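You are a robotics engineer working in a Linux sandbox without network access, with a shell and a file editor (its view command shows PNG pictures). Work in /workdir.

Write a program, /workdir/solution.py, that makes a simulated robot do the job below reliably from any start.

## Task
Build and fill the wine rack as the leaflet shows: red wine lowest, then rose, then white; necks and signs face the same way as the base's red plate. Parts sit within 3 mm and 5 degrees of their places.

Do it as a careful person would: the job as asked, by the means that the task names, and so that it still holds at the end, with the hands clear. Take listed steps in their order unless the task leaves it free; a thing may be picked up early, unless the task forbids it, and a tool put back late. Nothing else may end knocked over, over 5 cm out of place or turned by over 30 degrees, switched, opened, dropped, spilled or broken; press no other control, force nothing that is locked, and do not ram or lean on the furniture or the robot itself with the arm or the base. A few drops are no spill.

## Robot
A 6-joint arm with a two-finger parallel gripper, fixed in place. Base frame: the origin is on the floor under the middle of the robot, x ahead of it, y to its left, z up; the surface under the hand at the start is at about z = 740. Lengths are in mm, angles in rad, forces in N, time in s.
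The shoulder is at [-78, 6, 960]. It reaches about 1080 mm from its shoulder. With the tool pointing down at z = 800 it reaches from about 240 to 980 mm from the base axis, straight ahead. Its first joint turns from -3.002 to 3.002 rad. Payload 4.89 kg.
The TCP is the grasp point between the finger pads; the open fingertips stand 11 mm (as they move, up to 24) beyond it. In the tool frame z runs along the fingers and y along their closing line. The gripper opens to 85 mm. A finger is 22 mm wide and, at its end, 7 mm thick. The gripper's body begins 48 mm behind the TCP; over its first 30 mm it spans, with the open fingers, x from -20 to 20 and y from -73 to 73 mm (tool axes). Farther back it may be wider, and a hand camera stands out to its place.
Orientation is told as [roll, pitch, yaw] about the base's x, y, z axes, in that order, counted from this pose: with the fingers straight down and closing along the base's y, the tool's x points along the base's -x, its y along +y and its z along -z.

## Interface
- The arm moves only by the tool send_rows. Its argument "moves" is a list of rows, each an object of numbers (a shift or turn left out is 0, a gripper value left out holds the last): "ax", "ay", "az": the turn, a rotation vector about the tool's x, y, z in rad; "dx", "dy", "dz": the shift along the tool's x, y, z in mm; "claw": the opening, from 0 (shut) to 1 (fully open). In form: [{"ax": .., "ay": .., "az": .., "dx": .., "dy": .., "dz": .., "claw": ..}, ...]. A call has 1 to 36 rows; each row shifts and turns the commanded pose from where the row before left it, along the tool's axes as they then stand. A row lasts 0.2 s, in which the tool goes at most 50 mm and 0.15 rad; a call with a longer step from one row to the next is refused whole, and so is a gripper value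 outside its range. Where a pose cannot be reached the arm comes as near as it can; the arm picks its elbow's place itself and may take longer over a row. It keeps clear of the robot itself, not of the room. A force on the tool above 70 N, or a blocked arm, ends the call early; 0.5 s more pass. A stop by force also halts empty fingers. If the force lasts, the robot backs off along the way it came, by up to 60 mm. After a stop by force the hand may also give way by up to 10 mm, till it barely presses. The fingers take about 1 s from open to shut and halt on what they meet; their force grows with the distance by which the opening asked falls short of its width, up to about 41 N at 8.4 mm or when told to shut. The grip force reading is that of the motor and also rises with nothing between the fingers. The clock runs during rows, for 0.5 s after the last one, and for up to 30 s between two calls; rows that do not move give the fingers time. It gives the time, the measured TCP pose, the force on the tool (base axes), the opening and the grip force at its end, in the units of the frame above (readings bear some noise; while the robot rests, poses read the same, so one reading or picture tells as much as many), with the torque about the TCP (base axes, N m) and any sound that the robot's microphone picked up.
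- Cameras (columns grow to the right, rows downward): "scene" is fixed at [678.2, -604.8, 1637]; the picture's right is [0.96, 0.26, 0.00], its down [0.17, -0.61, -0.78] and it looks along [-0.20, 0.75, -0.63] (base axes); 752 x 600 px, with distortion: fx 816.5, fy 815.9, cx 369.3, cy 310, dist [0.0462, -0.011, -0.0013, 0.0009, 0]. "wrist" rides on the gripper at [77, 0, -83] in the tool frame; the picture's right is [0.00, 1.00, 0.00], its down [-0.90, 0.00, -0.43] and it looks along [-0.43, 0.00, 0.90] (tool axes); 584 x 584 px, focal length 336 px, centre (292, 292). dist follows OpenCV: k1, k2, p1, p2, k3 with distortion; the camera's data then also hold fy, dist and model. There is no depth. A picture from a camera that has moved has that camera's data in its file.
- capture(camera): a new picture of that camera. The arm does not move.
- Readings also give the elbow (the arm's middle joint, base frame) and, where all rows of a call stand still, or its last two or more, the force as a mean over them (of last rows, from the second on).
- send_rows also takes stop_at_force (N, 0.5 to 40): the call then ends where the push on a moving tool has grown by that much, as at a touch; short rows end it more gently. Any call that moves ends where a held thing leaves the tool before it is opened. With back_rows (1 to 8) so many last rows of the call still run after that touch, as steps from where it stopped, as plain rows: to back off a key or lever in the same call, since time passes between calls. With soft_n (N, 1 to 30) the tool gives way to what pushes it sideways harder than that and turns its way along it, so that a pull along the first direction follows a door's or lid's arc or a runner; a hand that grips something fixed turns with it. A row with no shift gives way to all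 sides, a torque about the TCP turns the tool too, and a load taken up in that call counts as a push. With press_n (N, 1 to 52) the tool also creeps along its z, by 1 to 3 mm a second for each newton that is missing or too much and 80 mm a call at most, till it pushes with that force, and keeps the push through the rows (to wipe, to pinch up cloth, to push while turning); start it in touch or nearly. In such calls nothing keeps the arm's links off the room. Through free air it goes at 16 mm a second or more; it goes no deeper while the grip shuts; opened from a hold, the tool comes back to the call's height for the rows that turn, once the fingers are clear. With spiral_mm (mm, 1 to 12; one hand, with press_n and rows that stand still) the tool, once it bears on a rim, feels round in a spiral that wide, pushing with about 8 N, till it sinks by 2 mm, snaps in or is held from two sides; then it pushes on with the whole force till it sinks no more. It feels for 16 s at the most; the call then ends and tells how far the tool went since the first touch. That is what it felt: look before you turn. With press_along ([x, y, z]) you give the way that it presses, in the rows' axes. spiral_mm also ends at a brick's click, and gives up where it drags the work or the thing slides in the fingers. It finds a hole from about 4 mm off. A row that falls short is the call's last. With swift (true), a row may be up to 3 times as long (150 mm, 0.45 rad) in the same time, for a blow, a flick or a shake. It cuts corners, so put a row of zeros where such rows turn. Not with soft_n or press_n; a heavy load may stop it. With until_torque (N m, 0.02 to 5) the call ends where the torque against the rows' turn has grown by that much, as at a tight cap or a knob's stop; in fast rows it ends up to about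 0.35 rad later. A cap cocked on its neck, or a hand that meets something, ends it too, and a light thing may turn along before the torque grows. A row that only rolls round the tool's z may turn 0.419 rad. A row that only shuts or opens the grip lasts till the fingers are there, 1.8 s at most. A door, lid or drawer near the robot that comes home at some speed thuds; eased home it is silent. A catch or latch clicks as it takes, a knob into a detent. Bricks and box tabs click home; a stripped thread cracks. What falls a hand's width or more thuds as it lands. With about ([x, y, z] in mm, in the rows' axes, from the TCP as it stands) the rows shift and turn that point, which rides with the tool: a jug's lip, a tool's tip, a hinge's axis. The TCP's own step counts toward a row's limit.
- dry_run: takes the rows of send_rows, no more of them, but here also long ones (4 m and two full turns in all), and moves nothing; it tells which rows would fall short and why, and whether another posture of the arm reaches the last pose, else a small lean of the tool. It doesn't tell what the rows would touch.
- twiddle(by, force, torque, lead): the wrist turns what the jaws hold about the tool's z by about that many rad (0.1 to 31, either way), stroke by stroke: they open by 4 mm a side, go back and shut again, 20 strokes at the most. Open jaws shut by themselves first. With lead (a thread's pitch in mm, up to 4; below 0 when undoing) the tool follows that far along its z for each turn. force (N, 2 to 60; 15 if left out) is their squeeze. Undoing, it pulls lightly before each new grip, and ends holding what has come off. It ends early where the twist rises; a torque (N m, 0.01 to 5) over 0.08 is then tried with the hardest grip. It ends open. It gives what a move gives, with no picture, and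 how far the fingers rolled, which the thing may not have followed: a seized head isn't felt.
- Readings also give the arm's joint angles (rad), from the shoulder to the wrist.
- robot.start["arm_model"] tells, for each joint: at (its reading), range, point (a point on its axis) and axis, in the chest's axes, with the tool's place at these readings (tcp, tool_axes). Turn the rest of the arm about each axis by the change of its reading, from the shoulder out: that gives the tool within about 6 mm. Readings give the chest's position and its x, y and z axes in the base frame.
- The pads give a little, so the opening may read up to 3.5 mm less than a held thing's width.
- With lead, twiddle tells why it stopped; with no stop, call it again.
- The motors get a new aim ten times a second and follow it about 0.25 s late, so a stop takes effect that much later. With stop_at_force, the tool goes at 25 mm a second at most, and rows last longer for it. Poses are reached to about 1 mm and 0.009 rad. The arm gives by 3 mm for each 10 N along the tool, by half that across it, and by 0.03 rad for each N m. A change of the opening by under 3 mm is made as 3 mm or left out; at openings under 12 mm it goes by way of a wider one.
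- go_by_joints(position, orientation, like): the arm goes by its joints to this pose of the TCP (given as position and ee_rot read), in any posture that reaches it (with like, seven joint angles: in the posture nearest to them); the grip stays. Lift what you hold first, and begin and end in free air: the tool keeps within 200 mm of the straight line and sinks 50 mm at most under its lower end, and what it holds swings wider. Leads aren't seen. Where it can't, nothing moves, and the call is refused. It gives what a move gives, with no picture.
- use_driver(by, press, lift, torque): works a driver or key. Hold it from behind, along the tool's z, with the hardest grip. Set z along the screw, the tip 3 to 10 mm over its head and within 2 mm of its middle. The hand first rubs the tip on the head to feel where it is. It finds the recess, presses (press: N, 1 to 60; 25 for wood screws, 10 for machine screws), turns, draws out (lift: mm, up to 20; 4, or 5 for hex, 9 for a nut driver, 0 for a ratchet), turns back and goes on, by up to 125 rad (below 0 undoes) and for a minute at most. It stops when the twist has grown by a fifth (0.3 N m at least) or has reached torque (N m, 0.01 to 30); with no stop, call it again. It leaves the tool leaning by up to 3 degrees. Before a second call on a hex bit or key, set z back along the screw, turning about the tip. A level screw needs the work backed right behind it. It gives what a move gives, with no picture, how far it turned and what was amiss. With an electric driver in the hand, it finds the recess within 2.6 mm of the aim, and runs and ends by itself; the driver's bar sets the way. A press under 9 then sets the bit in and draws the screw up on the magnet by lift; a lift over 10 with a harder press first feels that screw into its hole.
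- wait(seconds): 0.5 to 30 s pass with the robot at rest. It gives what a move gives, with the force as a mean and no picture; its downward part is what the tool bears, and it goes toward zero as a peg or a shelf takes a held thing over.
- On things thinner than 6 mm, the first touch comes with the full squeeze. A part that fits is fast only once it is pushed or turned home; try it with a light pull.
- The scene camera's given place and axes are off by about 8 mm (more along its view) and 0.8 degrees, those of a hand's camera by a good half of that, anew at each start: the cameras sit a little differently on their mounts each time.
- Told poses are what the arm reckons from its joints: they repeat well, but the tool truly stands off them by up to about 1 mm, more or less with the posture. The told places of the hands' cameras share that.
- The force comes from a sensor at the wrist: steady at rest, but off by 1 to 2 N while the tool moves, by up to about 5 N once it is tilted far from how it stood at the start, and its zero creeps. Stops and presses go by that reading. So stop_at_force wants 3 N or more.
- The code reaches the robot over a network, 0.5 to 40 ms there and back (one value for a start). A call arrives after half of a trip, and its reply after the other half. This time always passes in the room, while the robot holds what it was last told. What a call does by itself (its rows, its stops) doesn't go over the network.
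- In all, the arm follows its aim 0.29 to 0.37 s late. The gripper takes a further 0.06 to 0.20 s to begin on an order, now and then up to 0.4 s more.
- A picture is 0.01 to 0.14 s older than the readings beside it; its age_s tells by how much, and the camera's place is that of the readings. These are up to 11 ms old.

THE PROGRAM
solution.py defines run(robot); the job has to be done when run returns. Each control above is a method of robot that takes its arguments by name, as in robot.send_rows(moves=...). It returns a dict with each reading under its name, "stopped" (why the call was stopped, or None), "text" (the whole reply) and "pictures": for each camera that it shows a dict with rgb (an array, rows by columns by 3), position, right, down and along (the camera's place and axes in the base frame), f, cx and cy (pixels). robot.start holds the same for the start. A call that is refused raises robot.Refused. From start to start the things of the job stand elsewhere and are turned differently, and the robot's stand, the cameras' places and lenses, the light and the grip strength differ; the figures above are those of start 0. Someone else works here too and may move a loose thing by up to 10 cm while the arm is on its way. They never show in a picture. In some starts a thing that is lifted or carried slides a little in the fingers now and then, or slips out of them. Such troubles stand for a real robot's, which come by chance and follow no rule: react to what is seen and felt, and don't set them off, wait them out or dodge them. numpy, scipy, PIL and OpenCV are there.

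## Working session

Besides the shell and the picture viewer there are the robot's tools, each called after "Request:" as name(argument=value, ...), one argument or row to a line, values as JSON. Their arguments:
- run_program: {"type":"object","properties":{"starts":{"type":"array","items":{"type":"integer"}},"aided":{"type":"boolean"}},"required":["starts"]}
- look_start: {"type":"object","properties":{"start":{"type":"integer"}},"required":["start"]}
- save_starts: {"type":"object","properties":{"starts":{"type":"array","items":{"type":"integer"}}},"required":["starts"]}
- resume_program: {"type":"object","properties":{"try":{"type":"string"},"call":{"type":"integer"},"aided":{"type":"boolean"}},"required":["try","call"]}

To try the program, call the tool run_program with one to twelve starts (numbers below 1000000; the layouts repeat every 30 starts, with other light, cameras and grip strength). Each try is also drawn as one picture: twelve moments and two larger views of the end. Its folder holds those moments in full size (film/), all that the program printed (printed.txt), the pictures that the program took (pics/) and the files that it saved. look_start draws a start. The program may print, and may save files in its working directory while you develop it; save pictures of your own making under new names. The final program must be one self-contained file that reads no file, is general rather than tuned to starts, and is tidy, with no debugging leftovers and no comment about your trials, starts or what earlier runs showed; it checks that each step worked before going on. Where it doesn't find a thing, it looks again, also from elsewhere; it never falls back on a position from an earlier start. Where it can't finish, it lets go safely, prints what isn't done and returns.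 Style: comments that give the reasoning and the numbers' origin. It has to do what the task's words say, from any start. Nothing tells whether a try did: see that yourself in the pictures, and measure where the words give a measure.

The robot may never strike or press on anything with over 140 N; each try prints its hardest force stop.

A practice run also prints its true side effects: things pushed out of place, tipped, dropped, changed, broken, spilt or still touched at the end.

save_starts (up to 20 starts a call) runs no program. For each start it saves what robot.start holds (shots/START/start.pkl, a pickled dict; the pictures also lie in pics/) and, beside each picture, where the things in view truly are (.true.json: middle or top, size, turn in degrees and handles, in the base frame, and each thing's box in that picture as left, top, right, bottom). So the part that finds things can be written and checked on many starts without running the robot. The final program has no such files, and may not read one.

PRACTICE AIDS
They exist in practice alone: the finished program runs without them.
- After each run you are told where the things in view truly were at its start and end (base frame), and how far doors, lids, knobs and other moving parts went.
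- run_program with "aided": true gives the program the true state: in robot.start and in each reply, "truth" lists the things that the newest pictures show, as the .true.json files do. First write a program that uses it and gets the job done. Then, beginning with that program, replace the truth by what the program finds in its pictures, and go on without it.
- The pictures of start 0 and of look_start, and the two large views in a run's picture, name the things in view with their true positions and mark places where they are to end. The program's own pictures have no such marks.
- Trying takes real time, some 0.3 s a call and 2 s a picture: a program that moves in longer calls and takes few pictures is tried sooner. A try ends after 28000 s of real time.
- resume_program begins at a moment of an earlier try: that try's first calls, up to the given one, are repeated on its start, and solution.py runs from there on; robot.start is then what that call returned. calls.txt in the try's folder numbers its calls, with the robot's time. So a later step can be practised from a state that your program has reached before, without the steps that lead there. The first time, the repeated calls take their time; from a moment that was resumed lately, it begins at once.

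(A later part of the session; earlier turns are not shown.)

```bash
cd /workdir && ls -la . src && cat mk.sh && wc -l src/* && cat src/00_head.py src/10_kin.py src/20_parts.py
```

```text
.:
total 516
drwxr-xr-x  9 agent agent   4096 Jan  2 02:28 .
drwxr-xr-x 22 root  root    4096 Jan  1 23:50 ..
-rw-r--r--  1 agent agent 255850 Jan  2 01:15 S.pkl
-rw-r--r--  1 agent agent  55854 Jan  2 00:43 cal.pkl
-rw-r--r--  1 agent agent   2365 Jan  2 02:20 dev.py
-rw-r--r--  1 agent agent    641 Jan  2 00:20 e1.py
-rw-r--r--  1 agent agent   2642 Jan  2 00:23 e2.py
-rw-r--r--  1 agent agent   1260 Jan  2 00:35 e3.py
-rw-r--r--  1 agent agent   2635 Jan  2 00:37 e4.py
-rw-r--r--  1 agent agent    477 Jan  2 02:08 e5.py
-rw-r--r--  1 agent agent   2287 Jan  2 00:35 exp_head.py
-rw-r--r--  1 agent agent   1112 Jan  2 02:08 fake.py
-rw-r--r--  1 agent agent    469 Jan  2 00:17 geo.py
-rw-r--r--  1 agent agent   1621 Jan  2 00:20 kin.py
drwxr-xr-x  2 agent agent   4096 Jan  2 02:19 lay
-rw-r--r--  1 agent agent    157 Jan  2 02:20 mk.sh
-rwxr-xr-x  1 agent agent     79 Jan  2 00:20 mkexp.sh
-rw-r--r--  1 agent agent    741 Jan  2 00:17 mont.py
-rw-r--r--  1 agent agent  11376 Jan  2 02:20 old_90_job.txt
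drwxr-xr-x  2 agent agent   4096 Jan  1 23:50 pics
-rw-r--r--  1 agent agent   1344 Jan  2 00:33 rect.py
drwxr-xr-x 22 agent agent   4096 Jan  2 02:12 runs
drwxr-xr-x 32 agent agent   4096 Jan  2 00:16 shots
-rw-r--r--  1 agent agent  51403 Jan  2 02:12 solution.py
drwxr-xr-x  2 agent agent   4096 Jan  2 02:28 src
drwxr-xr-x  3 agent agent   4096 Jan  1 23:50 start0
-rw-r--r--  1 agent agent    985 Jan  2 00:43 t1.py
-rw-r--r--  1 agent agent   1890 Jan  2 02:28 t10.py
-rw-r--r--  1 agent agent    351 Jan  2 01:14 t2.py
-rw-r--r--  1 agent agent   1259 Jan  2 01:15 t3.py
-rw-r--r--  1 agent agent   1812 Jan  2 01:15 t4.py
-rw-r--r--  1 agent agent    592 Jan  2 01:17 t5.py
-rw-r--r--  1 agent agent    808 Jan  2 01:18 t6.py
-rw-r--r--  1 agent agent   1446 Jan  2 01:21 t7.py
-rw-r--r--  1 agent agent   1095 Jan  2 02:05 t8.py
-rw-r--r--  1 agent agent    747 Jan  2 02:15 t9.py
-rw-r--r--  1 agent agent    761 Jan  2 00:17 tr.py
drwxr-xr-x  2 agent agent   4096 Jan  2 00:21 v
-rw-r--r--  1 agent agent   1891 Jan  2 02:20 wrap.py

src:
total 104
drwxr-xr-x 2 agent agent  4096 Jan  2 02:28 .
drwxr-xr-x 9 agent agent  4096 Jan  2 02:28 ..
-rw-r--r-- 1 agent agent  2018 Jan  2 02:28 00_head.py
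-rw-r--r-- 1 agent agent  2950 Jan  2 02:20 10_kin.py
-rw-r--r-- 1 agent agent  8837 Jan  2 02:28 20_parts.py
-rw-r--r-- 1 agent agent  7099 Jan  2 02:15 30_view.py
-rw-r--r-- 1 agent agent  8731 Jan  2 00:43 40_fit.py
-rw-r--r-- 1 agent agent 11694 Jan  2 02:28 50_find.py
-rw-r--r-- 1 agent agent  3770 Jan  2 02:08 60_arm.py
-rw-r--r-- 1 agent agent  6593 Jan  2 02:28 70_space.py
-rw-r--r-- 1 agent agent  8916 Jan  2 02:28 80_look.py
-rw-r--r-- 1 agent agent 18899 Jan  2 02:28 85_plan.py
cd /workdir; cat src/*.py wrap.py $1 > solution.py; python -m pyflakes solution.py 2>/dev/null; python -c "import ast;ast.parse(open('solution.py').read())"
   80 src/00_head.py
   62 src/10_kin.py
  179 src/20_parts.py
  153 src/30_view.py
  164 src/40_fit.py
  225 src/50_find.py
   90 src/60_arm.py
  134 src/70_space.py
  182 src/80_look.py
  359 src/85_plan.py
 1628 total
"""Build the wine rack of the leaflet and fill it.

Each of the three levels takes an oak rail (back), a dark rail (front, over the
red plate), two bottles (necks to the front) and two side boards; the two signs
go on top. The notches leave 0.6 mm of play and have 2 mm chamfers, so every
part is measured with the hand camera by fitting its edges: on the table, in
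the fingers, and once more in the rack. Lengths are in mm, angles in rad.
"""
import collections
import functools
import itertools

import cv2
import numpy as np
from scipy.optimize import least_squares
from scipy.spatial.transform import Rotation

# ---------------------------------------------------------------- geometry

EX, EY, EZ = np.eye(3)


def turn(vector):
    return cv2.Rodrigues(np.asarray(vector, float))[0]


def turn_of(matrix):
    return Rotation.from_matrix(matrix).as_rotvec()


def frame(place=(0, 0, 0), axes=np.eye(3)):
    """A pose as a 4 x 4 matrix."""
    pose = np.eye(4)
    pose[:3, :3], pose[:3, 3] = axes, place
    return pose


def level_frame(x, y, z, yaw):
    return frame((x, y, z), turn(EZ * yaw))


def inverse(pose):
    return frame(-pose[:3, :3].T @ pose[:3, 3], pose[:3, :3].T)


def apply(pose, points):
    return np.asarray(points, float) @ pose[:3, :3].T + pose[:3, 3]


def shifted(pose, by):
    return frame(pose[:3, 3] + by, pose[:3, :3])


def blend(a, b, share):
    """The pose that lies this share of the way from a to b."""
    twist = turn_of(a[:3, :3].T @ b[:3, :3])
    return frame(a[:3, 3] + share * (b[:3, 3] - a[:3, 3]), a[:3, :3] @ turn(share * twist))


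def gap(a, b):
    """Distance and angle between two poses."""
    return norm(b[:3, 3] - a[:3, 3]), norm(turn_of(a[:3, :3].T @ b[:3, :3]))


def yaw_of(pose):
    return np.arctan2(pose[1, 0], pose[0, 0])


def wrap(angle, period=2 * np.pi):
    return (angle + period / 2) % period - period / 2


def norm(v):
    return np.sqrt(np.einsum("...i,...i", v, v))


def unit(v):
    return v / np.maximum(norm(v), 1e-9)[..., None]


# ---------------------------------------------------------------- the arm's kinematics

DOWN = np.diag([-1.0, 1.0, -1.0])  # the tool's axes at ee_rot = 0
# Link sizes as robot.start["arm_model"] gives them: the first joint's axis at
# shoulder height, upper arm, forearm, the wrist's two offsets, wrist to TCP.
HUB = np.array([60.0, 0.0, 960.0])
UPPER_ARM, FOREARM, WRIST_ASIDE, WRIST_AHEAD, HAND_LENGTH = 425.0, 392.0, 134.0, 100.0, 242.0
# The joints' ranges, less a margin; the elbow keeps off full stretch and the
# fifth joint off zero, where the arm would swing wildly for a small step.
JOINT_LOW = np.array([-2.9, -1.6, 0.22, -1.1, 0.35, -3.02])
JOINT_HIGH = np.array([2.9, 1.9, 2.7, 4.6, 2.8, 3.02])


def arm_points(q):
    """The tool's pose, and elbow, forearm's end and both wrist centres."""
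    out = np.array([np.cos(q[0]), np.sin(q[0]), 0.0])
    aside = np.array([-out[1], out[0], 0.0])
    elbow = HUB + UPPER_ARM * (np.sin(q[1]) * out + np.cos(q[1]) * EZ)
    end = elbow + FOREARM * (np.sin(q[1] + q[2]) * out + np.cos(q[1] + q[2]) * EZ)
    pitch = q[1] + q[2] - q[3]
    first = end + WRIST_ASIDE * aside
    second = first + WRIST_AHEAD * (np.cos(pitch) * out - np.sin(pitch) * EZ)
    axes = (turn(EZ * q[0]) @ turn(EY * pitch) @ turn(EX * (np.pi / 2 - q[4]))
            @ turn(-EZ * q[5]) @ DOWN)
    return frame(second + HAND_LENGTH * axes[:, 2], axes), elbow, end, first, second


def joints_for(pose):
    """The joint angles for a tool pose in the start's posture, or None."""
    axes = pose[:3, :3]
    wrist = pose[:3, 3] - HAND_LENGTH * axes[:, 2] - HUB
    radius = np.hypot(wrist[0], wrist[1])
    if radius < WRIST_ASIDE + 80:  # nearer, the hand would meet the arm's foot
        return None
    q0 = np.arctan2(wrist[1], wrist[0]) - np.arcsin(WRIST_ASIDE / radius)
    out = np.array([np.cos(q0), np.sin(q0), 0.0])
    ahead = unit(np.cross(axes[:, 2], [-out[1], out[0], 0.0]))
    pitch = np.arctan2(-ahead[2], ahead @ out)
    end = wrist - WRIST_AHEAD * ahead
    a, b = end @ out, end[2]
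    bend = (a * a + b * b - UPPER_ARM ** 2 - FOREARM ** 2) / (2 * UPPER_ARM * FOREARM)
    if abs(bend) > 1:
        return None
    q2 = np.arccos(bend)
    q1 = np.arctan2(a, b) - np.arctan2(FOREARM * np.sin(q2), UPPER_ARM + FOREARM * bend)
    q3 = wrap(q1 + q2 - pitch - 1.8) + 1.8
    rest = (turn(EZ * q0) @ turn(EY * pitch)).T @ axes @ DOWN
    q = np.array([q0, q1, q2, q3, np.pi / 2 - np.arctan2(-rest[1, 2], rest[2, 2]),
                  np.arctan2(rest[0, 1], rest[0, 0])])
    return q if np.all((q > JOINT_LOW) & (q < JOINT_HIGH)) else None


def strain(q):
    """A cost for joints near the ends of their ranges, where a small correction may be out of reach."""
    return np.maximum(1 - np.minimum(q - JOINT_LOW, JOINT_HIGH - q) / 0.22, 0).sum() * 3


def bearing(point):
    """Direction of a point as seen from the arm's first axis."""
    return np.arctan2(point[1] - HUB[1], point[0] - HUB[0])


# ---------------------------------------------------------------- the parts

# Sizes were measured in rectified side views. A part's origin is the middle of
# its underside; x runs along it, y through its thickness and z up.
THICK = 16.0
NOTCH_HALF, NOTCH_DEEP, CHAMFER = 8.6, 6.0, 2.0
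BOARD_X, RAIL_Y, CRADLE_X = 92.0, 55.0, 40.0  # where boards, rails and bottles lie in the rack
BOTTLE_R, CAP_R, BOTTLE_LENGTH, CAP_FROM, SHOULDER_FROM = 26.0, 14.0, 188.0, 147.0, 110.0
BOTTLE_SIDE = np.array([(0, BOTTLE_R), (SHOULDER_FROM, BOTTLE_R), (120, 23), (131, 16), (138, CAP_R),
                        (BOTTLE_LENGTH, CAP_R)])


def notch(x, mouth, floor):
    """Outline of a chamfered notch, from left to right."""
    lead = mouth + np.sign(floor - mouth) * CHAMFER
    half = [(NOTCH_HALF + CHAMFER, mouth), (NOTCH_HALF + 1e-3, lead), (NOTCH_HALF, floor)]
    return [(x - d, z) for d, z in half] + [(x + d, z) for d, z in half[::-1]]


def cradle(half):
    return [(CRADLE_X - d, z) for d, z in half[::-1]] + [(CRADLE_X + d, z) for d, z in half]


def mirrored(half):
    return np.array([(-x, z) for x, z in half[::-1]] + half, float)


class Prism:
    """A slab cut to an upper and a lower outline (each given for x > 0)."""

    def __init__(self, upper, lower, thick=THICK, pose=np.eye(4)):
        self.upper, self.lower, self.pose = mirrored(upper), mirrored(lower), pose
        self.low = np.array([self.lower[0, 0], -thick / 2, self.lower[:, 1].min()])
        self.high = np.array([self.lower[-1, 0], thick / 2, self.upper[:, 1].max()])
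        ring = np.vstack([self.lower, self.upper[::-1]])
        ring = np.c_[ring[:, 0], np.zeros(len(ring)), ring[:, 1]]
        after = np.roll(ring, -1, 0)
        outward = unit(np.cross(EY, after - ring))
        edges = []  # each as two ends and the normals of its two faces
        for a, b, face, before in zip(ring, after, outward, np.roll(outward, 1, 0)):
            side = EY * thick / 2
            edges += [(a + side, b + side, face, EY), (a - side, b - side, face, -EY)]
            if face @ before < 0.8:  # a flatter crease does not show
                edges.append((a - side, a + side, face, before))
        self.edges = np.array(edges) @ pose[:3, :3].T
        self.edges[:, :2] += pose[:3, 3]

    def hides(self, eye, points, grown):
        """Which of the points lie behind this slab (all in the part's axes)."""
        into = inverse(self.pose)
        eye, way = apply(into, eye), apply(into, points) - apply(into, eye)
        way[np.abs(way) < 1e-9] = 1e-9
        cuts = np.array([(self.low - grown - eye) / way, (self.high + grown - eye) / way])
        enter, leave = np.maximum(cuts.min(0).max(1), 0), np.minimum(cuts.max(0).min(1), 1)
        hidden = enter < leave
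        steps = enter[hidden, None] + (leave - enter)[hidden, None] * np.linspace(0, 1, 16)
        x = eye[0] + steps * way[hidden, :1]
        z = eye[2] + steps * way[hidden, 2:]
        under = np.minimum(np.interp(x - grown, *self.upper.T), np.interp(x + grown, *self.upper.T))
        over = np.maximum(np.interp(x - grown, *self.lower.T), np.interp(x + grown, *self.lower.T))
        hidden[hidden] = ((z < under + grown) & (z > over - grown)).any(1)
        return hidden


def bar(half, height, notch_x, top):
    return [Prism(top + [(half, height)], notch(notch_x, 0, NOTCH_DEEP) + [(half, 0)])]


PLATE = 18.0  # the base's plate, without its two cleats
LEAN = np.radians(30)
PRISMS = {
    "oak rail": bar(118, 36, BOARD_X, cradle([(5.5, 22), (15.5, 27), (23, 36)]) + notch(BOARD_X, 36, 30)),
    "dark rail": bar(118, 44, BOARD_X, cradle([(3.7, 34), (10, 37.5), (13.7, 44)]) + notch(BOARD_X, 44, 30)),
    "side board": bar(81, 66, RAIL_Y, notch(RAIL_Y, 66, 60)),
    "red sign": bar(118, 34, BOARD_X, []),
    "black sign": bar(118, 72, BOARD_X, []),
    "base": [Prism([(125, PLATE)], [(125, 0)], 180)] + [
        Prism(notch(RAIL_Y, 36, 30) + [(81, 36)], [(81, PLATE)], pose=level_frame(x, 0, 0, np.pi / 2))
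        for x in (-BOARD_X, BOARD_X)],
    # The leaflet's board leans back by 30 degrees from its lower edge; it faces its -y.
    "leaflet": [Prism([(212, 300)], [(212, 0)], 0.1, frame(axes=turn(-EX * LEAN)))],
}
WINES = ("red wine", "rose wine", "white wine")


class Thing:
    """A part of the job, with the pose in which it was last seen."""

    def __init__(self, kind, pose):
        self.kind, self.pose = kind, pose
        self.is_bottle = kind in WINES
        self.faced = True  # whether the model's front is known to be the thing's
        if self.is_bottle:
            self.low = np.array([-BOTTLE_R, -BOTTLE_R, 0])
            self.high = np.array([BOTTLE_R, BOTTLE_R, BOTTLE_LENGTH])
        elif kind == "leaflet":  # with the foot behind it
            self.low, self.high = np.array([-212.0, 0, 0]), np.array([212.0, 210, 262])
        else:
            self.low, self.high = PRISMS[kind][0].low, PRISMS[kind][0].high.copy()
            self.high[2] = PRISMS[kind][-1].high[2]

    @property
    def middle(self):
        return apply(self.pose, (self.low + self.high) / 2)

    @property
    def upright(self):
        return self.pose[2, 2] > 0.7

    def corners(self):
        return apply(self.pose, list(itertools.product(*zip(self.low, self.high))))

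    def distance(self, points):
        """How far the points are outside of it (notches and cradles count as filled); below zero inside."""
        p = apply(inverse(self.pose), points)
        if self.is_bottle:
            beyond = [np.stack([norm(p[..., :2]) - np.interp(p[..., 2], *BOTTLE_SIDE.T),
                                np.abs(p[..., 2] - BOTTLE_LENGTH / 2) - BOTTLE_LENGTH / 2], -1)]
        elif self.kind == "leaflet":
            beyond = [np.maximum(self.low - p, p - self.high)]
            beyond[0][..., 1] = np.maximum(p[..., 1] - self.high[1], p @ [0, -np.cos(LEAN), np.sin(LEAN)])
        else:
            local = [(prism, apply(inverse(prism.pose), p)) for prism in PRISMS[self.kind]]
            beyond = [np.maximum(prism.low - q, q - prism.high) for prism, q in local]
        return np.min([norm(np.maximum(out, 0)) + np.minimum(out.max(-1), 0) for out in beyond], 0)

    def hides(self, eye, points, grown):
        """Which points the thing, grown by so much, hides from the eye."""
        way = unit(points - eye)
        along = way @ (self.middle - eye)
        near = norm(self.middle - eye - way * along[:, None]) < norm(self.high - self.low) / 2 + 5
        hidden = np.zeros(len(points), bool)
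        if not near.any():
            return hidden
        if self.is_bottle:
            reach = np.minimum(along[near, None] + np.linspace(-100, 100, 41), norm(points[near] - eye)[:, None])
            hidden[near] = (self.distance(eye + way[near, None] * reach[..., None]) < grown).any(1)
        else:
            into = inverse(self.pose)
            for prism in PRISMS[self.kind]:
                hidden[near] |= prism.hides(apply(into, eye), apply(into, points[near]), grown)
        return hidden

    def outline(self, eye, pitch):
        """Points on the edges that face the eye, `pitch` rad apart, and their directions."""
        eye = apply(inverse(self.pose), eye)
        if self.is_bottle:
            ends = bottle_edges(eye)
        else:
            edges = np.vstack([prism.edges for prism in PRISMS[self.kind]])
            facing = np.einsum("ijk,ik->ij", edges[:, 2:], eye - edges[:, 0]) > 0
            ends = edges[facing.any(1), :2]
        span = ends[:, 1] - ends[:, 0]
        count = np.round(norm(unit(ends[:, 1] - eye) - unit(ends[:, 0] - eye)) / pitch).astype(int)
        edge = np.repeat(np.arange(len(ends)), count)
        share = (np.arange(len(edge)) - (np.cumsum(count) - count)[edge] + 0.5) / count[edge]
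        points = ends[edge, 0] + span[edge] * share[:, None]
        return apply(self.pose, points), unit(span[edge]) @ self.pose[:3, :3].T


def bottle_edges(eye):
    """The contours of body and cap and their rims, as short lines in the bottle's axes."""
    toward, far = np.arctan2(eye[1], eye[0]), np.hypot(eye[0], eye[1])

    def at(radius, angle, z):
        return radius * np.cos(toward + angle), radius * np.sin(toward + angle), z

    lines = []
    for radius, z0, z1 in ((BOTTLE_R, 6, SHOULDER_FROM - 3), (CAP_R, CAP_FROM + 1, BOTTLE_LENGTH - 2)):
        if far > radius + 2:
            edge = np.arccos(radius / far)
            lines += [(at(radius, a, z0), at(radius, a, z1)) for a in (-edge, edge)]
    # The foot's and the top's rim are rounded, so their contour lies a little inside.
    for radius, z in ((BOTTLE_R - 1, 1), (CAP_R, CAP_FROM), (CAP_R - 0.4, BOTTLE_LENGTH - 0.4)):
        angles = np.linspace(-np.pi, np.pi, 13)
        lines += [(at(radius * 1.03, a, z), at(radius * 1.03, b, z)) for a, b in zip(angles, angles[1:])]
    return np.array(lines)
```

```bash
cd /workdir && cat src/30_view.py src/40_fit.py
```

```text
# ---------------------------------------------------------------- the hand and its camera

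# The camera's pose in the tool frame, as the pictures' data give it.
MOUNT = frame((77.95, -0.7, -82.77), np.array([(0, 1, 0), (-0.9027, 0, -0.4303), (-0.4303, 0, 0.9027)]).T)
MOUNT[:3, :3] = turn(turn_of(MOUNT[:3, :3]))
MOUNT_SPREAD = np.array([4.0] * 3 + [0.007] * 3)  # the task: a good half of 8 mm and 0.8 degrees
MAX_OPENING = 85.0


def fingertip(opening):
    """How far the tips stand beyond the TCP: they swing on links 57.5 mm long."""
    return np.sqrt(57.5 ** 2 - (opening / 2 - 5.5) ** 2) - 33.0


def hand_boxes(opening):
    """The gripper as boxes (low and high corner in the tool frame), from side views of it."""
    tip, w = fingertip(opening), opening / 2
    finger = [((-11, w, tip - 20), (11, w + 8, tip)),  # the pad
              ((-11, w, tip - 38), (11, w + 12, tip - 20)),
              ((-14, w + 1, tip - 50), (14, w + 22, tip - 38)),  # the knuckle
              ((-14, w + 14, tip - 62), (14, w + 33, tip - 43))]
    for share in np.linspace(0, 1, 5):  # the inner and the outer link, each as a chain of boxes
        y, z = (1 - share) * (w + 8) + share * 14, (1 - share) * (tip - 46) - share * 66
        finger.append(((-20, y - 7, z - 7), (20, y + 7, z + 6)))
        y, z = (1 - share) * (w + 25) + share * (w / 2 + 44), (1 - share) * (tip - 55) - share * 88
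        finger.append(((-14, y - 9, z - 7), (14, y + 8, z + 7)))
    other = [((a[0], -b[1], a[2]), (b[0], -a[1], b[2])) for a, b in finger]
    body = [((-20, -24, -60), (20, 24, -48)), ((-20, -42, -100), (20, 42, -60)),  # the palm
            ((-58, -17, -130), (-28, 17, -80))]  # a box opposite the camera
    return np.array(finger + other + body, float)


class View:
    """A picture of the hand camera, with what is needed to measure in it."""

    def __init__(self, picture, opening, lens):
        self.lens = lens
        self.rgb = np.ascontiguousarray(picture["rgb"], np.uint8)
        self.smooth = cv2.GaussianBlur(self.rgb.astype(np.float32), (0, 0), 0.8)
        self.f, self.centre = picture["f"], np.array([picture["cx"], picture["cy"]]) - 0.5
        axes = np.array([picture["right"], picture["down"], picture["along"]]).T
        self.told = frame(picture["position"], turn(turn_of(axes)))
        self.tool = self.told @ inverse(MOUNT)
        self.sway = np.eye(4)  # this one posture's share of the arm's error
        self.opening = opening
        self.mask_hand()

    @property
    def pose(self):
        return self.told @ self.lens.offset @ self.sway

    @property
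    def eye(self):
        return self.pose[:3, 3]

    def mask_hand(self):
        """Marks the pixels that the gripper leaves free."""
        self.free = np.pad(np.ones(np.subtract(self.smooth.shape[:2], 4), np.uint8), 2)
        pad = self.lens.doubt
        for low, high in hand_boxes(self.opening):
            self.mask(apply(self.tool, list(itertools.product(*zip(low - pad, high + pad)))))

    def mask(self, points):
        """Takes the convex body with these corners out of the free pixels."""
        local = apply(inverse(self.pose), points)
        pixels = local[:, :2] / np.maximum(local[:, 2:], 5) * self.f + self.centre
        cv2.fillConvexPoly(self.free, cv2.convexHull(pixels.round().astype(np.int32)), 0)

    def pixels(self, points):
        local = apply(inverse(self.pose), points)
        ahead = local[..., 2:] > 10
        return np.where(ahead, local[..., :2] / np.maximum(local[..., 2:], 10) * self.f + self.centre, -1e4)

    def rays(self, pixels):
        flat = (np.asarray(pixels, float) - self.centre) / self.f
        return np.concatenate([flat, np.ones(flat.shape[:-1] + (1,))], -1) @ self.pose[:3, :3].T

    def on_plane(self, pixels, z):
        rays = self.rays(pixels)
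        return self.eye + rays * ((z - self.eye[2]) / np.minimum(rays[..., 2], -1e-3))[..., None]

    def sample(self, image, pixels):
        """The image's values at these pixels; 0 outside of it."""
        if not pixels.size:
            return np.zeros(pixels.shape[:-1] + image.shape[2:], image.dtype)
        grid = pixels.reshape(len(pixels), -1, 2).astype(np.float32)
        return cv2.remap(image, grid, None, cv2.INTER_LINEAR).reshape(pixels.shape[:-1] + image.shape[2:])

    def sees(self, points, blockers=(), grown=1.5):
        """Which points lie in the picture, behind neither the hand nor these things."""
        seen = self.sample(self.free, self.pixels(points)) > 0
        for thing in blockers:
            if seen.any():
                seen[seen] = ~thing.hides(self.eye, points[seen], grown)
        return seen


class Lens:
    """What is known about how the camera truly sits on its mount."""

    def __init__(self):
        self.offset = np.eye(4)
        self.doubt = 9.0  # mm by which the hand may show beside its expected place


def twist_frame(twist):
    return frame(twist[:3], turn(twist[3:]))


def calibrate_by_features(lens, views):
    """First estimate of the mount: rays to the same feature must meet.

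    The pictures are taken with the hand turned to different sides, which sets
    the mount's error apart from the features' unknown places.
    """
    sift = cv2.SIFT_create(contrastThreshold=0.015)
    found = [sift.detectAndCompute(cv2.cvtColor(v.rgb, cv2.COLOR_RGB2GRAY), v.free)
             for v in views]
    pairs = []
    for i, j in itertools.combinations(range(len(views)), 2):
        if norm(views[i].eye - views[j].eye) > 400 or min(len(found[i][0]), len(found[j][0])) < 2:
            continue
        for best, second in cv2.BFMatcher().knnMatch(found[i][1], found[j][1], k=2):
            if best.distance < 0.75 * second.distance:
                pairs.append((i, j, *found[i][0][best.queryIdx].pt, *found[j][0][best.trainIdx].pt))
    if len(pairs) < 30:
        return
    pairs = np.array(pairs)
    told = np.array([v.told for v in views])
    sights = [(told[pairs[:, k].astype(int)],
               unit(np.c_[(pairs[:, 2 + 2 * k:4 + 2 * k] - views[0].centre) / views[0].f, np.ones(len(pairs))]))
              for k in (0, 1)]

    def misses(twist):
        """By how many pixels each pair of rays misses, and how far away they pass."""
        (a, u), (b, v) = [((p @ twist_frame(twist))[:, :3, 3],
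                           np.einsum("nij,nj->ni", (p @ twist_frame(twist))[:, :3, :3], ray)) for p, ray in sights]
        across = np.cross(u, v)
        depth = np.sum(np.cross(b - a, v) * across, 1) / np.maximum(norm(across) ** 2, 1e-9)
        return np.sum((b - a) * unit(across), 1) / np.maximum(depth, 100) * views[0].f, depth

    twist = np.zeros(6)
    for scale in (4.0, 1.5, 0.7):
        miss, depth = misses(twist)
        good = (np.abs(miss) < 5 * scale) & (depth > 200) & (depth < 1600)

        def costs(t):  # a false match counts little more than a poor one; the task's spread holds the rest
            return np.r_[np.arctan(misses(t)[0][good] / scale), 2 * t / MOUNT_SPREAD]

        twist = least_squares(costs, twist, x_scale=MOUNT_SPREAD).x
    lens.offset = twist_frame(twist)


# ---------------------------------------------------------------- fitting edges

STEP = 0.5  # pixels between the samples across an edge
# How far a pose may be expected to lie off, as a shift and a turn in level axes.
ON_TABLE = np.array([20, 20, 1e-3, 1e-6, 1e-6, 0.2])
IN_PLACE = np.array([3, 3, 3, 0.03, 0.03, 0.03])
SWAY = np.array([0.3] * 3 + [0.001] * 3)  # the told poses' error, from posture to posture


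class Trace:
    """The picture's contrast across a thing's expected edges."""

    def __init__(self, view, thing, others, reach):
        self.view, self.thing = view, thing
        points, along = thing.outline(view.eye, 4 / view.f)
        seen = view.sees(points, [t for t in others if t is not thing], 0.5)
        points, along = points[seen], along[seen]
        seen = ~thing.hides(view.eye, points + 1.5 * unit(view.eye - points), -0.3)
        points, along = points[seen], along[seen]
        self.points, self.along = points, along
        self.pixels = pixels = view.pixels(points)
        tangent = unit(view.pixels(points + along) - pixels)
        self.normal = normal = tangent[:, ::-1] * [1, -1]
        # Pixels across the edge for each mm that its point moves.
        depth = (points - view.eye) @ view.pose[:3, 2]
        slant = np.sum(normal * (pixels - view.centre), 1) / view.f
        self.pull = np.c_[normal, -slant] @ view.pose[:3, :3].T * (view.f / depth)[:, None]
        # Two edges under 3 pixels apart blur into each other.
        apart = pixels[None] - pixels[:, None]
        aside = np.abs(np.einsum("ijk,ik->ij", apart, normal))
        beside = np.abs(np.einsum("ijk,ik->ij", apart, tangent)) < 2.5
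        self.clean = ~(beside & (aside > 0.5) & (aside < 2.8) & (np.abs(tangent @ tangent.T) > 0.8)).any(1)
        half = int(reach / STEP) + 1
        self.offsets = np.arange(-half, half + 1) * STEP
        wide = np.arange(-half - 1, half + 2) * STEP
        line = pixels[:, None] + normal[:, None] * wide[:, None]
        colours = sum(view.sample(view.smooth, line + k * tangent[:, None]) for k in (-1.2, 0, 1.2)) / 3
        self.slope = norm(colours[:, 2:] - colours[:, :-2]) * (view.sample(view.free, line[:, 1:-1]) > 0)
        # Contrast counts relative to the brightness, and levels off, so that dark parts count as well.
        floor = 1.5 + 0.035 * norm(colours[:, 1:-1])
        self.contrast = self.slope ** 2 / (self.slope ** 2 + floor ** 2)

    def lever(self, origin):
        """Pixels across each edge for a shift and a turn about the origin."""
        return np.c_[self.pull, np.cross(self.points - origin, self.pull)]

    def peaks(self, width):
        """Where the edges truly are (pixels off), and how much each one counts."""
        slope = self.slope
        top = (slope[:, 1:-1] >= slope[:, :-2]) & (slope[:, 1:-1] > slope[:, 2:])
        merit = top * np.sqrt(slope[:, 1:-1]) * np.exp(-0.5 * (self.offsets[1:-1] / width) ** 2)
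        rows, best = np.arange(len(slope)), merit.argmax(1) + 1
        a, b, c = slope[rows, best - 1], slope[rows, best], slope[rows, best + 1]
        offset = self.offsets[best] + STEP * 0.5 * (a - c) / np.minimum(a - 2 * b + c, -1e-6)
        found = top[rows, best - 1] & (a > 0) & (c > 0)
        return np.where(found, offset, 0), found * self.contrast[rows, best]


def moved(pose, twist, origin):
    """The pose after a turn about the origin and a shift, both in base axes."""
    axes = turn(twist[3:])
    return frame(origin + twist[:3] + axes @ (pose[:3, 3] - origin), axes @ pose[:3, :3])


def snap(group, views, others, ranges, axes):
    """Moves a rigid group to where its edges have the most contrast.

    `ranges` maps up to three of the six freedoms (in `axes`) to how far each is
    searched. All edges move together, so a neighbouring edge can't lead astray.
    """
    origin = np.mean([t.middle for t in group], 0)
    near = min(norm(v.eye - origin) for v in views)
    span = sum(r * (1 if k < 3 else 120) for k, r in ranges.items())
    traces = [Trace(v, t, others, min(span * v.f / near, 45) + 2) for v in views for t in group]
    traces = [t for t in traces if len(t.points)]
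    if not traces:
        return
    pixel = near / views[0].f  # mm
    grids = [np.linspace(-r, r, 2 * int(np.clip(r * (1 if k < 3 else 100) / pixel / 1.2, 1, 12)) + 1)
             for k, r in ranges.items()]
    tries = np.zeros((np.prod([len(g) for g in grids]), 6), np.float32)
    tries[:, list(ranges)] = list(itertools.product(*grids))
    tries = tries @ np.kron(np.eye(2), axes.T).astype(np.float32)
    score = np.zeros(len(tries))
    for trace in traces:
        worth = cv2.GaussianBlur((trace.contrast * trace.slope ** 0.25).astype(np.float32), (7, 1), 1.2)
        column = trace.lever(origin).astype(np.float32) @ tries.T / STEP + len(trace.offsets) // 2
        column = np.clip(column + 0.5, 0, len(trace.offsets) - 1).astype(np.int32)
        score += np.take_along_axis(worth, column, 1).sum(0)
    for thing in group:
        thing.pose = moved(thing.pose, tries[score.argmax()].astype(float), origin)


def refine(groups, views, others, spread, axes=np.eye(3), lens=None, widths=(2.5, 1.5, 1.0)):
    """Least-squares fit of rigid groups of things to their edges in the views.

    `spread` holds each group to its present pose, along `axes`. With `lens`, the
    camera's mount and each view's own small error are fitted as well.
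    """
    count = len(groups) + (1 + len(views) if lens else 0)
    into = np.kron(np.eye(2), axes)
    stiffness = np.zeros((6 * count, 6 * count))
    total = np.zeros((count, 6))
    for k in range(count):
        block = (into @ np.diag(spread ** -2.0) @ into.T if k < len(groups)
                 else np.diag((MOUNT_SPREAD if k == len(groups) else SWAY) ** -2.0))
        stiffness[6 * k:6 * k + 6, 6 * k:6 * k + 6] = block
    if lens:
        total[len(groups)] = np.r_[lens.offset[:3, 3], turn_of(lens.offset[:3, :3])]
    for width in widths:
        origins = [np.mean([t.middle for t in group], 0) for group in groups]
        terms = []
        for (g, group), (v, view) in itertools.product(enumerate(groups), enumerate(views)):
            for thing in group:
                trace = Trace(view, thing, others, 2 * width + 1)
                if len(trace.points) < 3:
                    continue
                offset, weight = trace.peaks(width)
                lever, blocks = trace.lever(origins[g]), [g]
                if lens:
                    camera = -trace.lever(view.eye) @ np.kron(np.eye(2), view.pose[:3, :3])
                    lever, blocks = np.c_[lever, camera, camera], [g, len(groups), len(groups) + 1 + v]
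                index = (6 * np.array(blocks)[:, None] + np.arange(6)).ravel()
                terms.append((index, lever, offset, weight * np.where(trace.clean, 1, 0.05)))
        step = np.zeros(6 * count)
        for scale in np.array([1, 0.5, 0.3, 0.3]) * width:  # outliers lose their weight step by step
            left, right = stiffness.copy(), -stiffness @ total.ravel()
            for index, lever, offset, weight in terms:
                weight = weight / (1 + ((offset - lever @ step[index]) / scale) ** 2) ** 2
                left[np.ix_(index, index)] += lever.T @ (lever * weight[:, None])
                right[index] += lever.T @ (weight * offset)
            step = np.linalg.solve(left, right)
        step = step.reshape(count, 6)
        total += step
        for group, twist, origin in zip(groups, step, origins):
            for thing in group:
                thing.pose = moved(thing.pose, twist, origin)
        if lens:
            lens.offset = twist_frame(total[len(groups)])
            for view, twist in zip(views, total[len(groups) + 1:]):
                view.sway = twist_frame(twist)


def support(thing, views, others):
    """The share of a thing's edges that show where expected, and how many were checked.

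    Lengthwise and crosswise edges count half each: a part that has moved along
    itself still has its long edges in place.
    """
    hits, lengthwise = [], []
    for view in views:
        trace = Trace(view, thing, others, 3)
        if len(trace.points):
            offset, weight = trace.peaks(1.0)
            allowed = np.maximum(0.9, 0.6 * norm(trace.pull))
            hits.append(((np.abs(offset) < allowed) & (weight > 0.3))[trace.clean])
            lengthwise.append((np.abs(trace.along @ thing.pose[:3, 2 if thing.is_bottle else 0]) > 0.5)[trace.clean])
    if not hits:
        return 0.0, 0
    hits, lengthwise = np.concatenate(hits), np.concatenate(lengthwise)
    shares = [hits[pick].mean() for pick in (lengthwise, ~lengthwise) if pick.sum() >= 3]
    return (float(np.mean(shares)) if shares else 0.0), len(hits)
```

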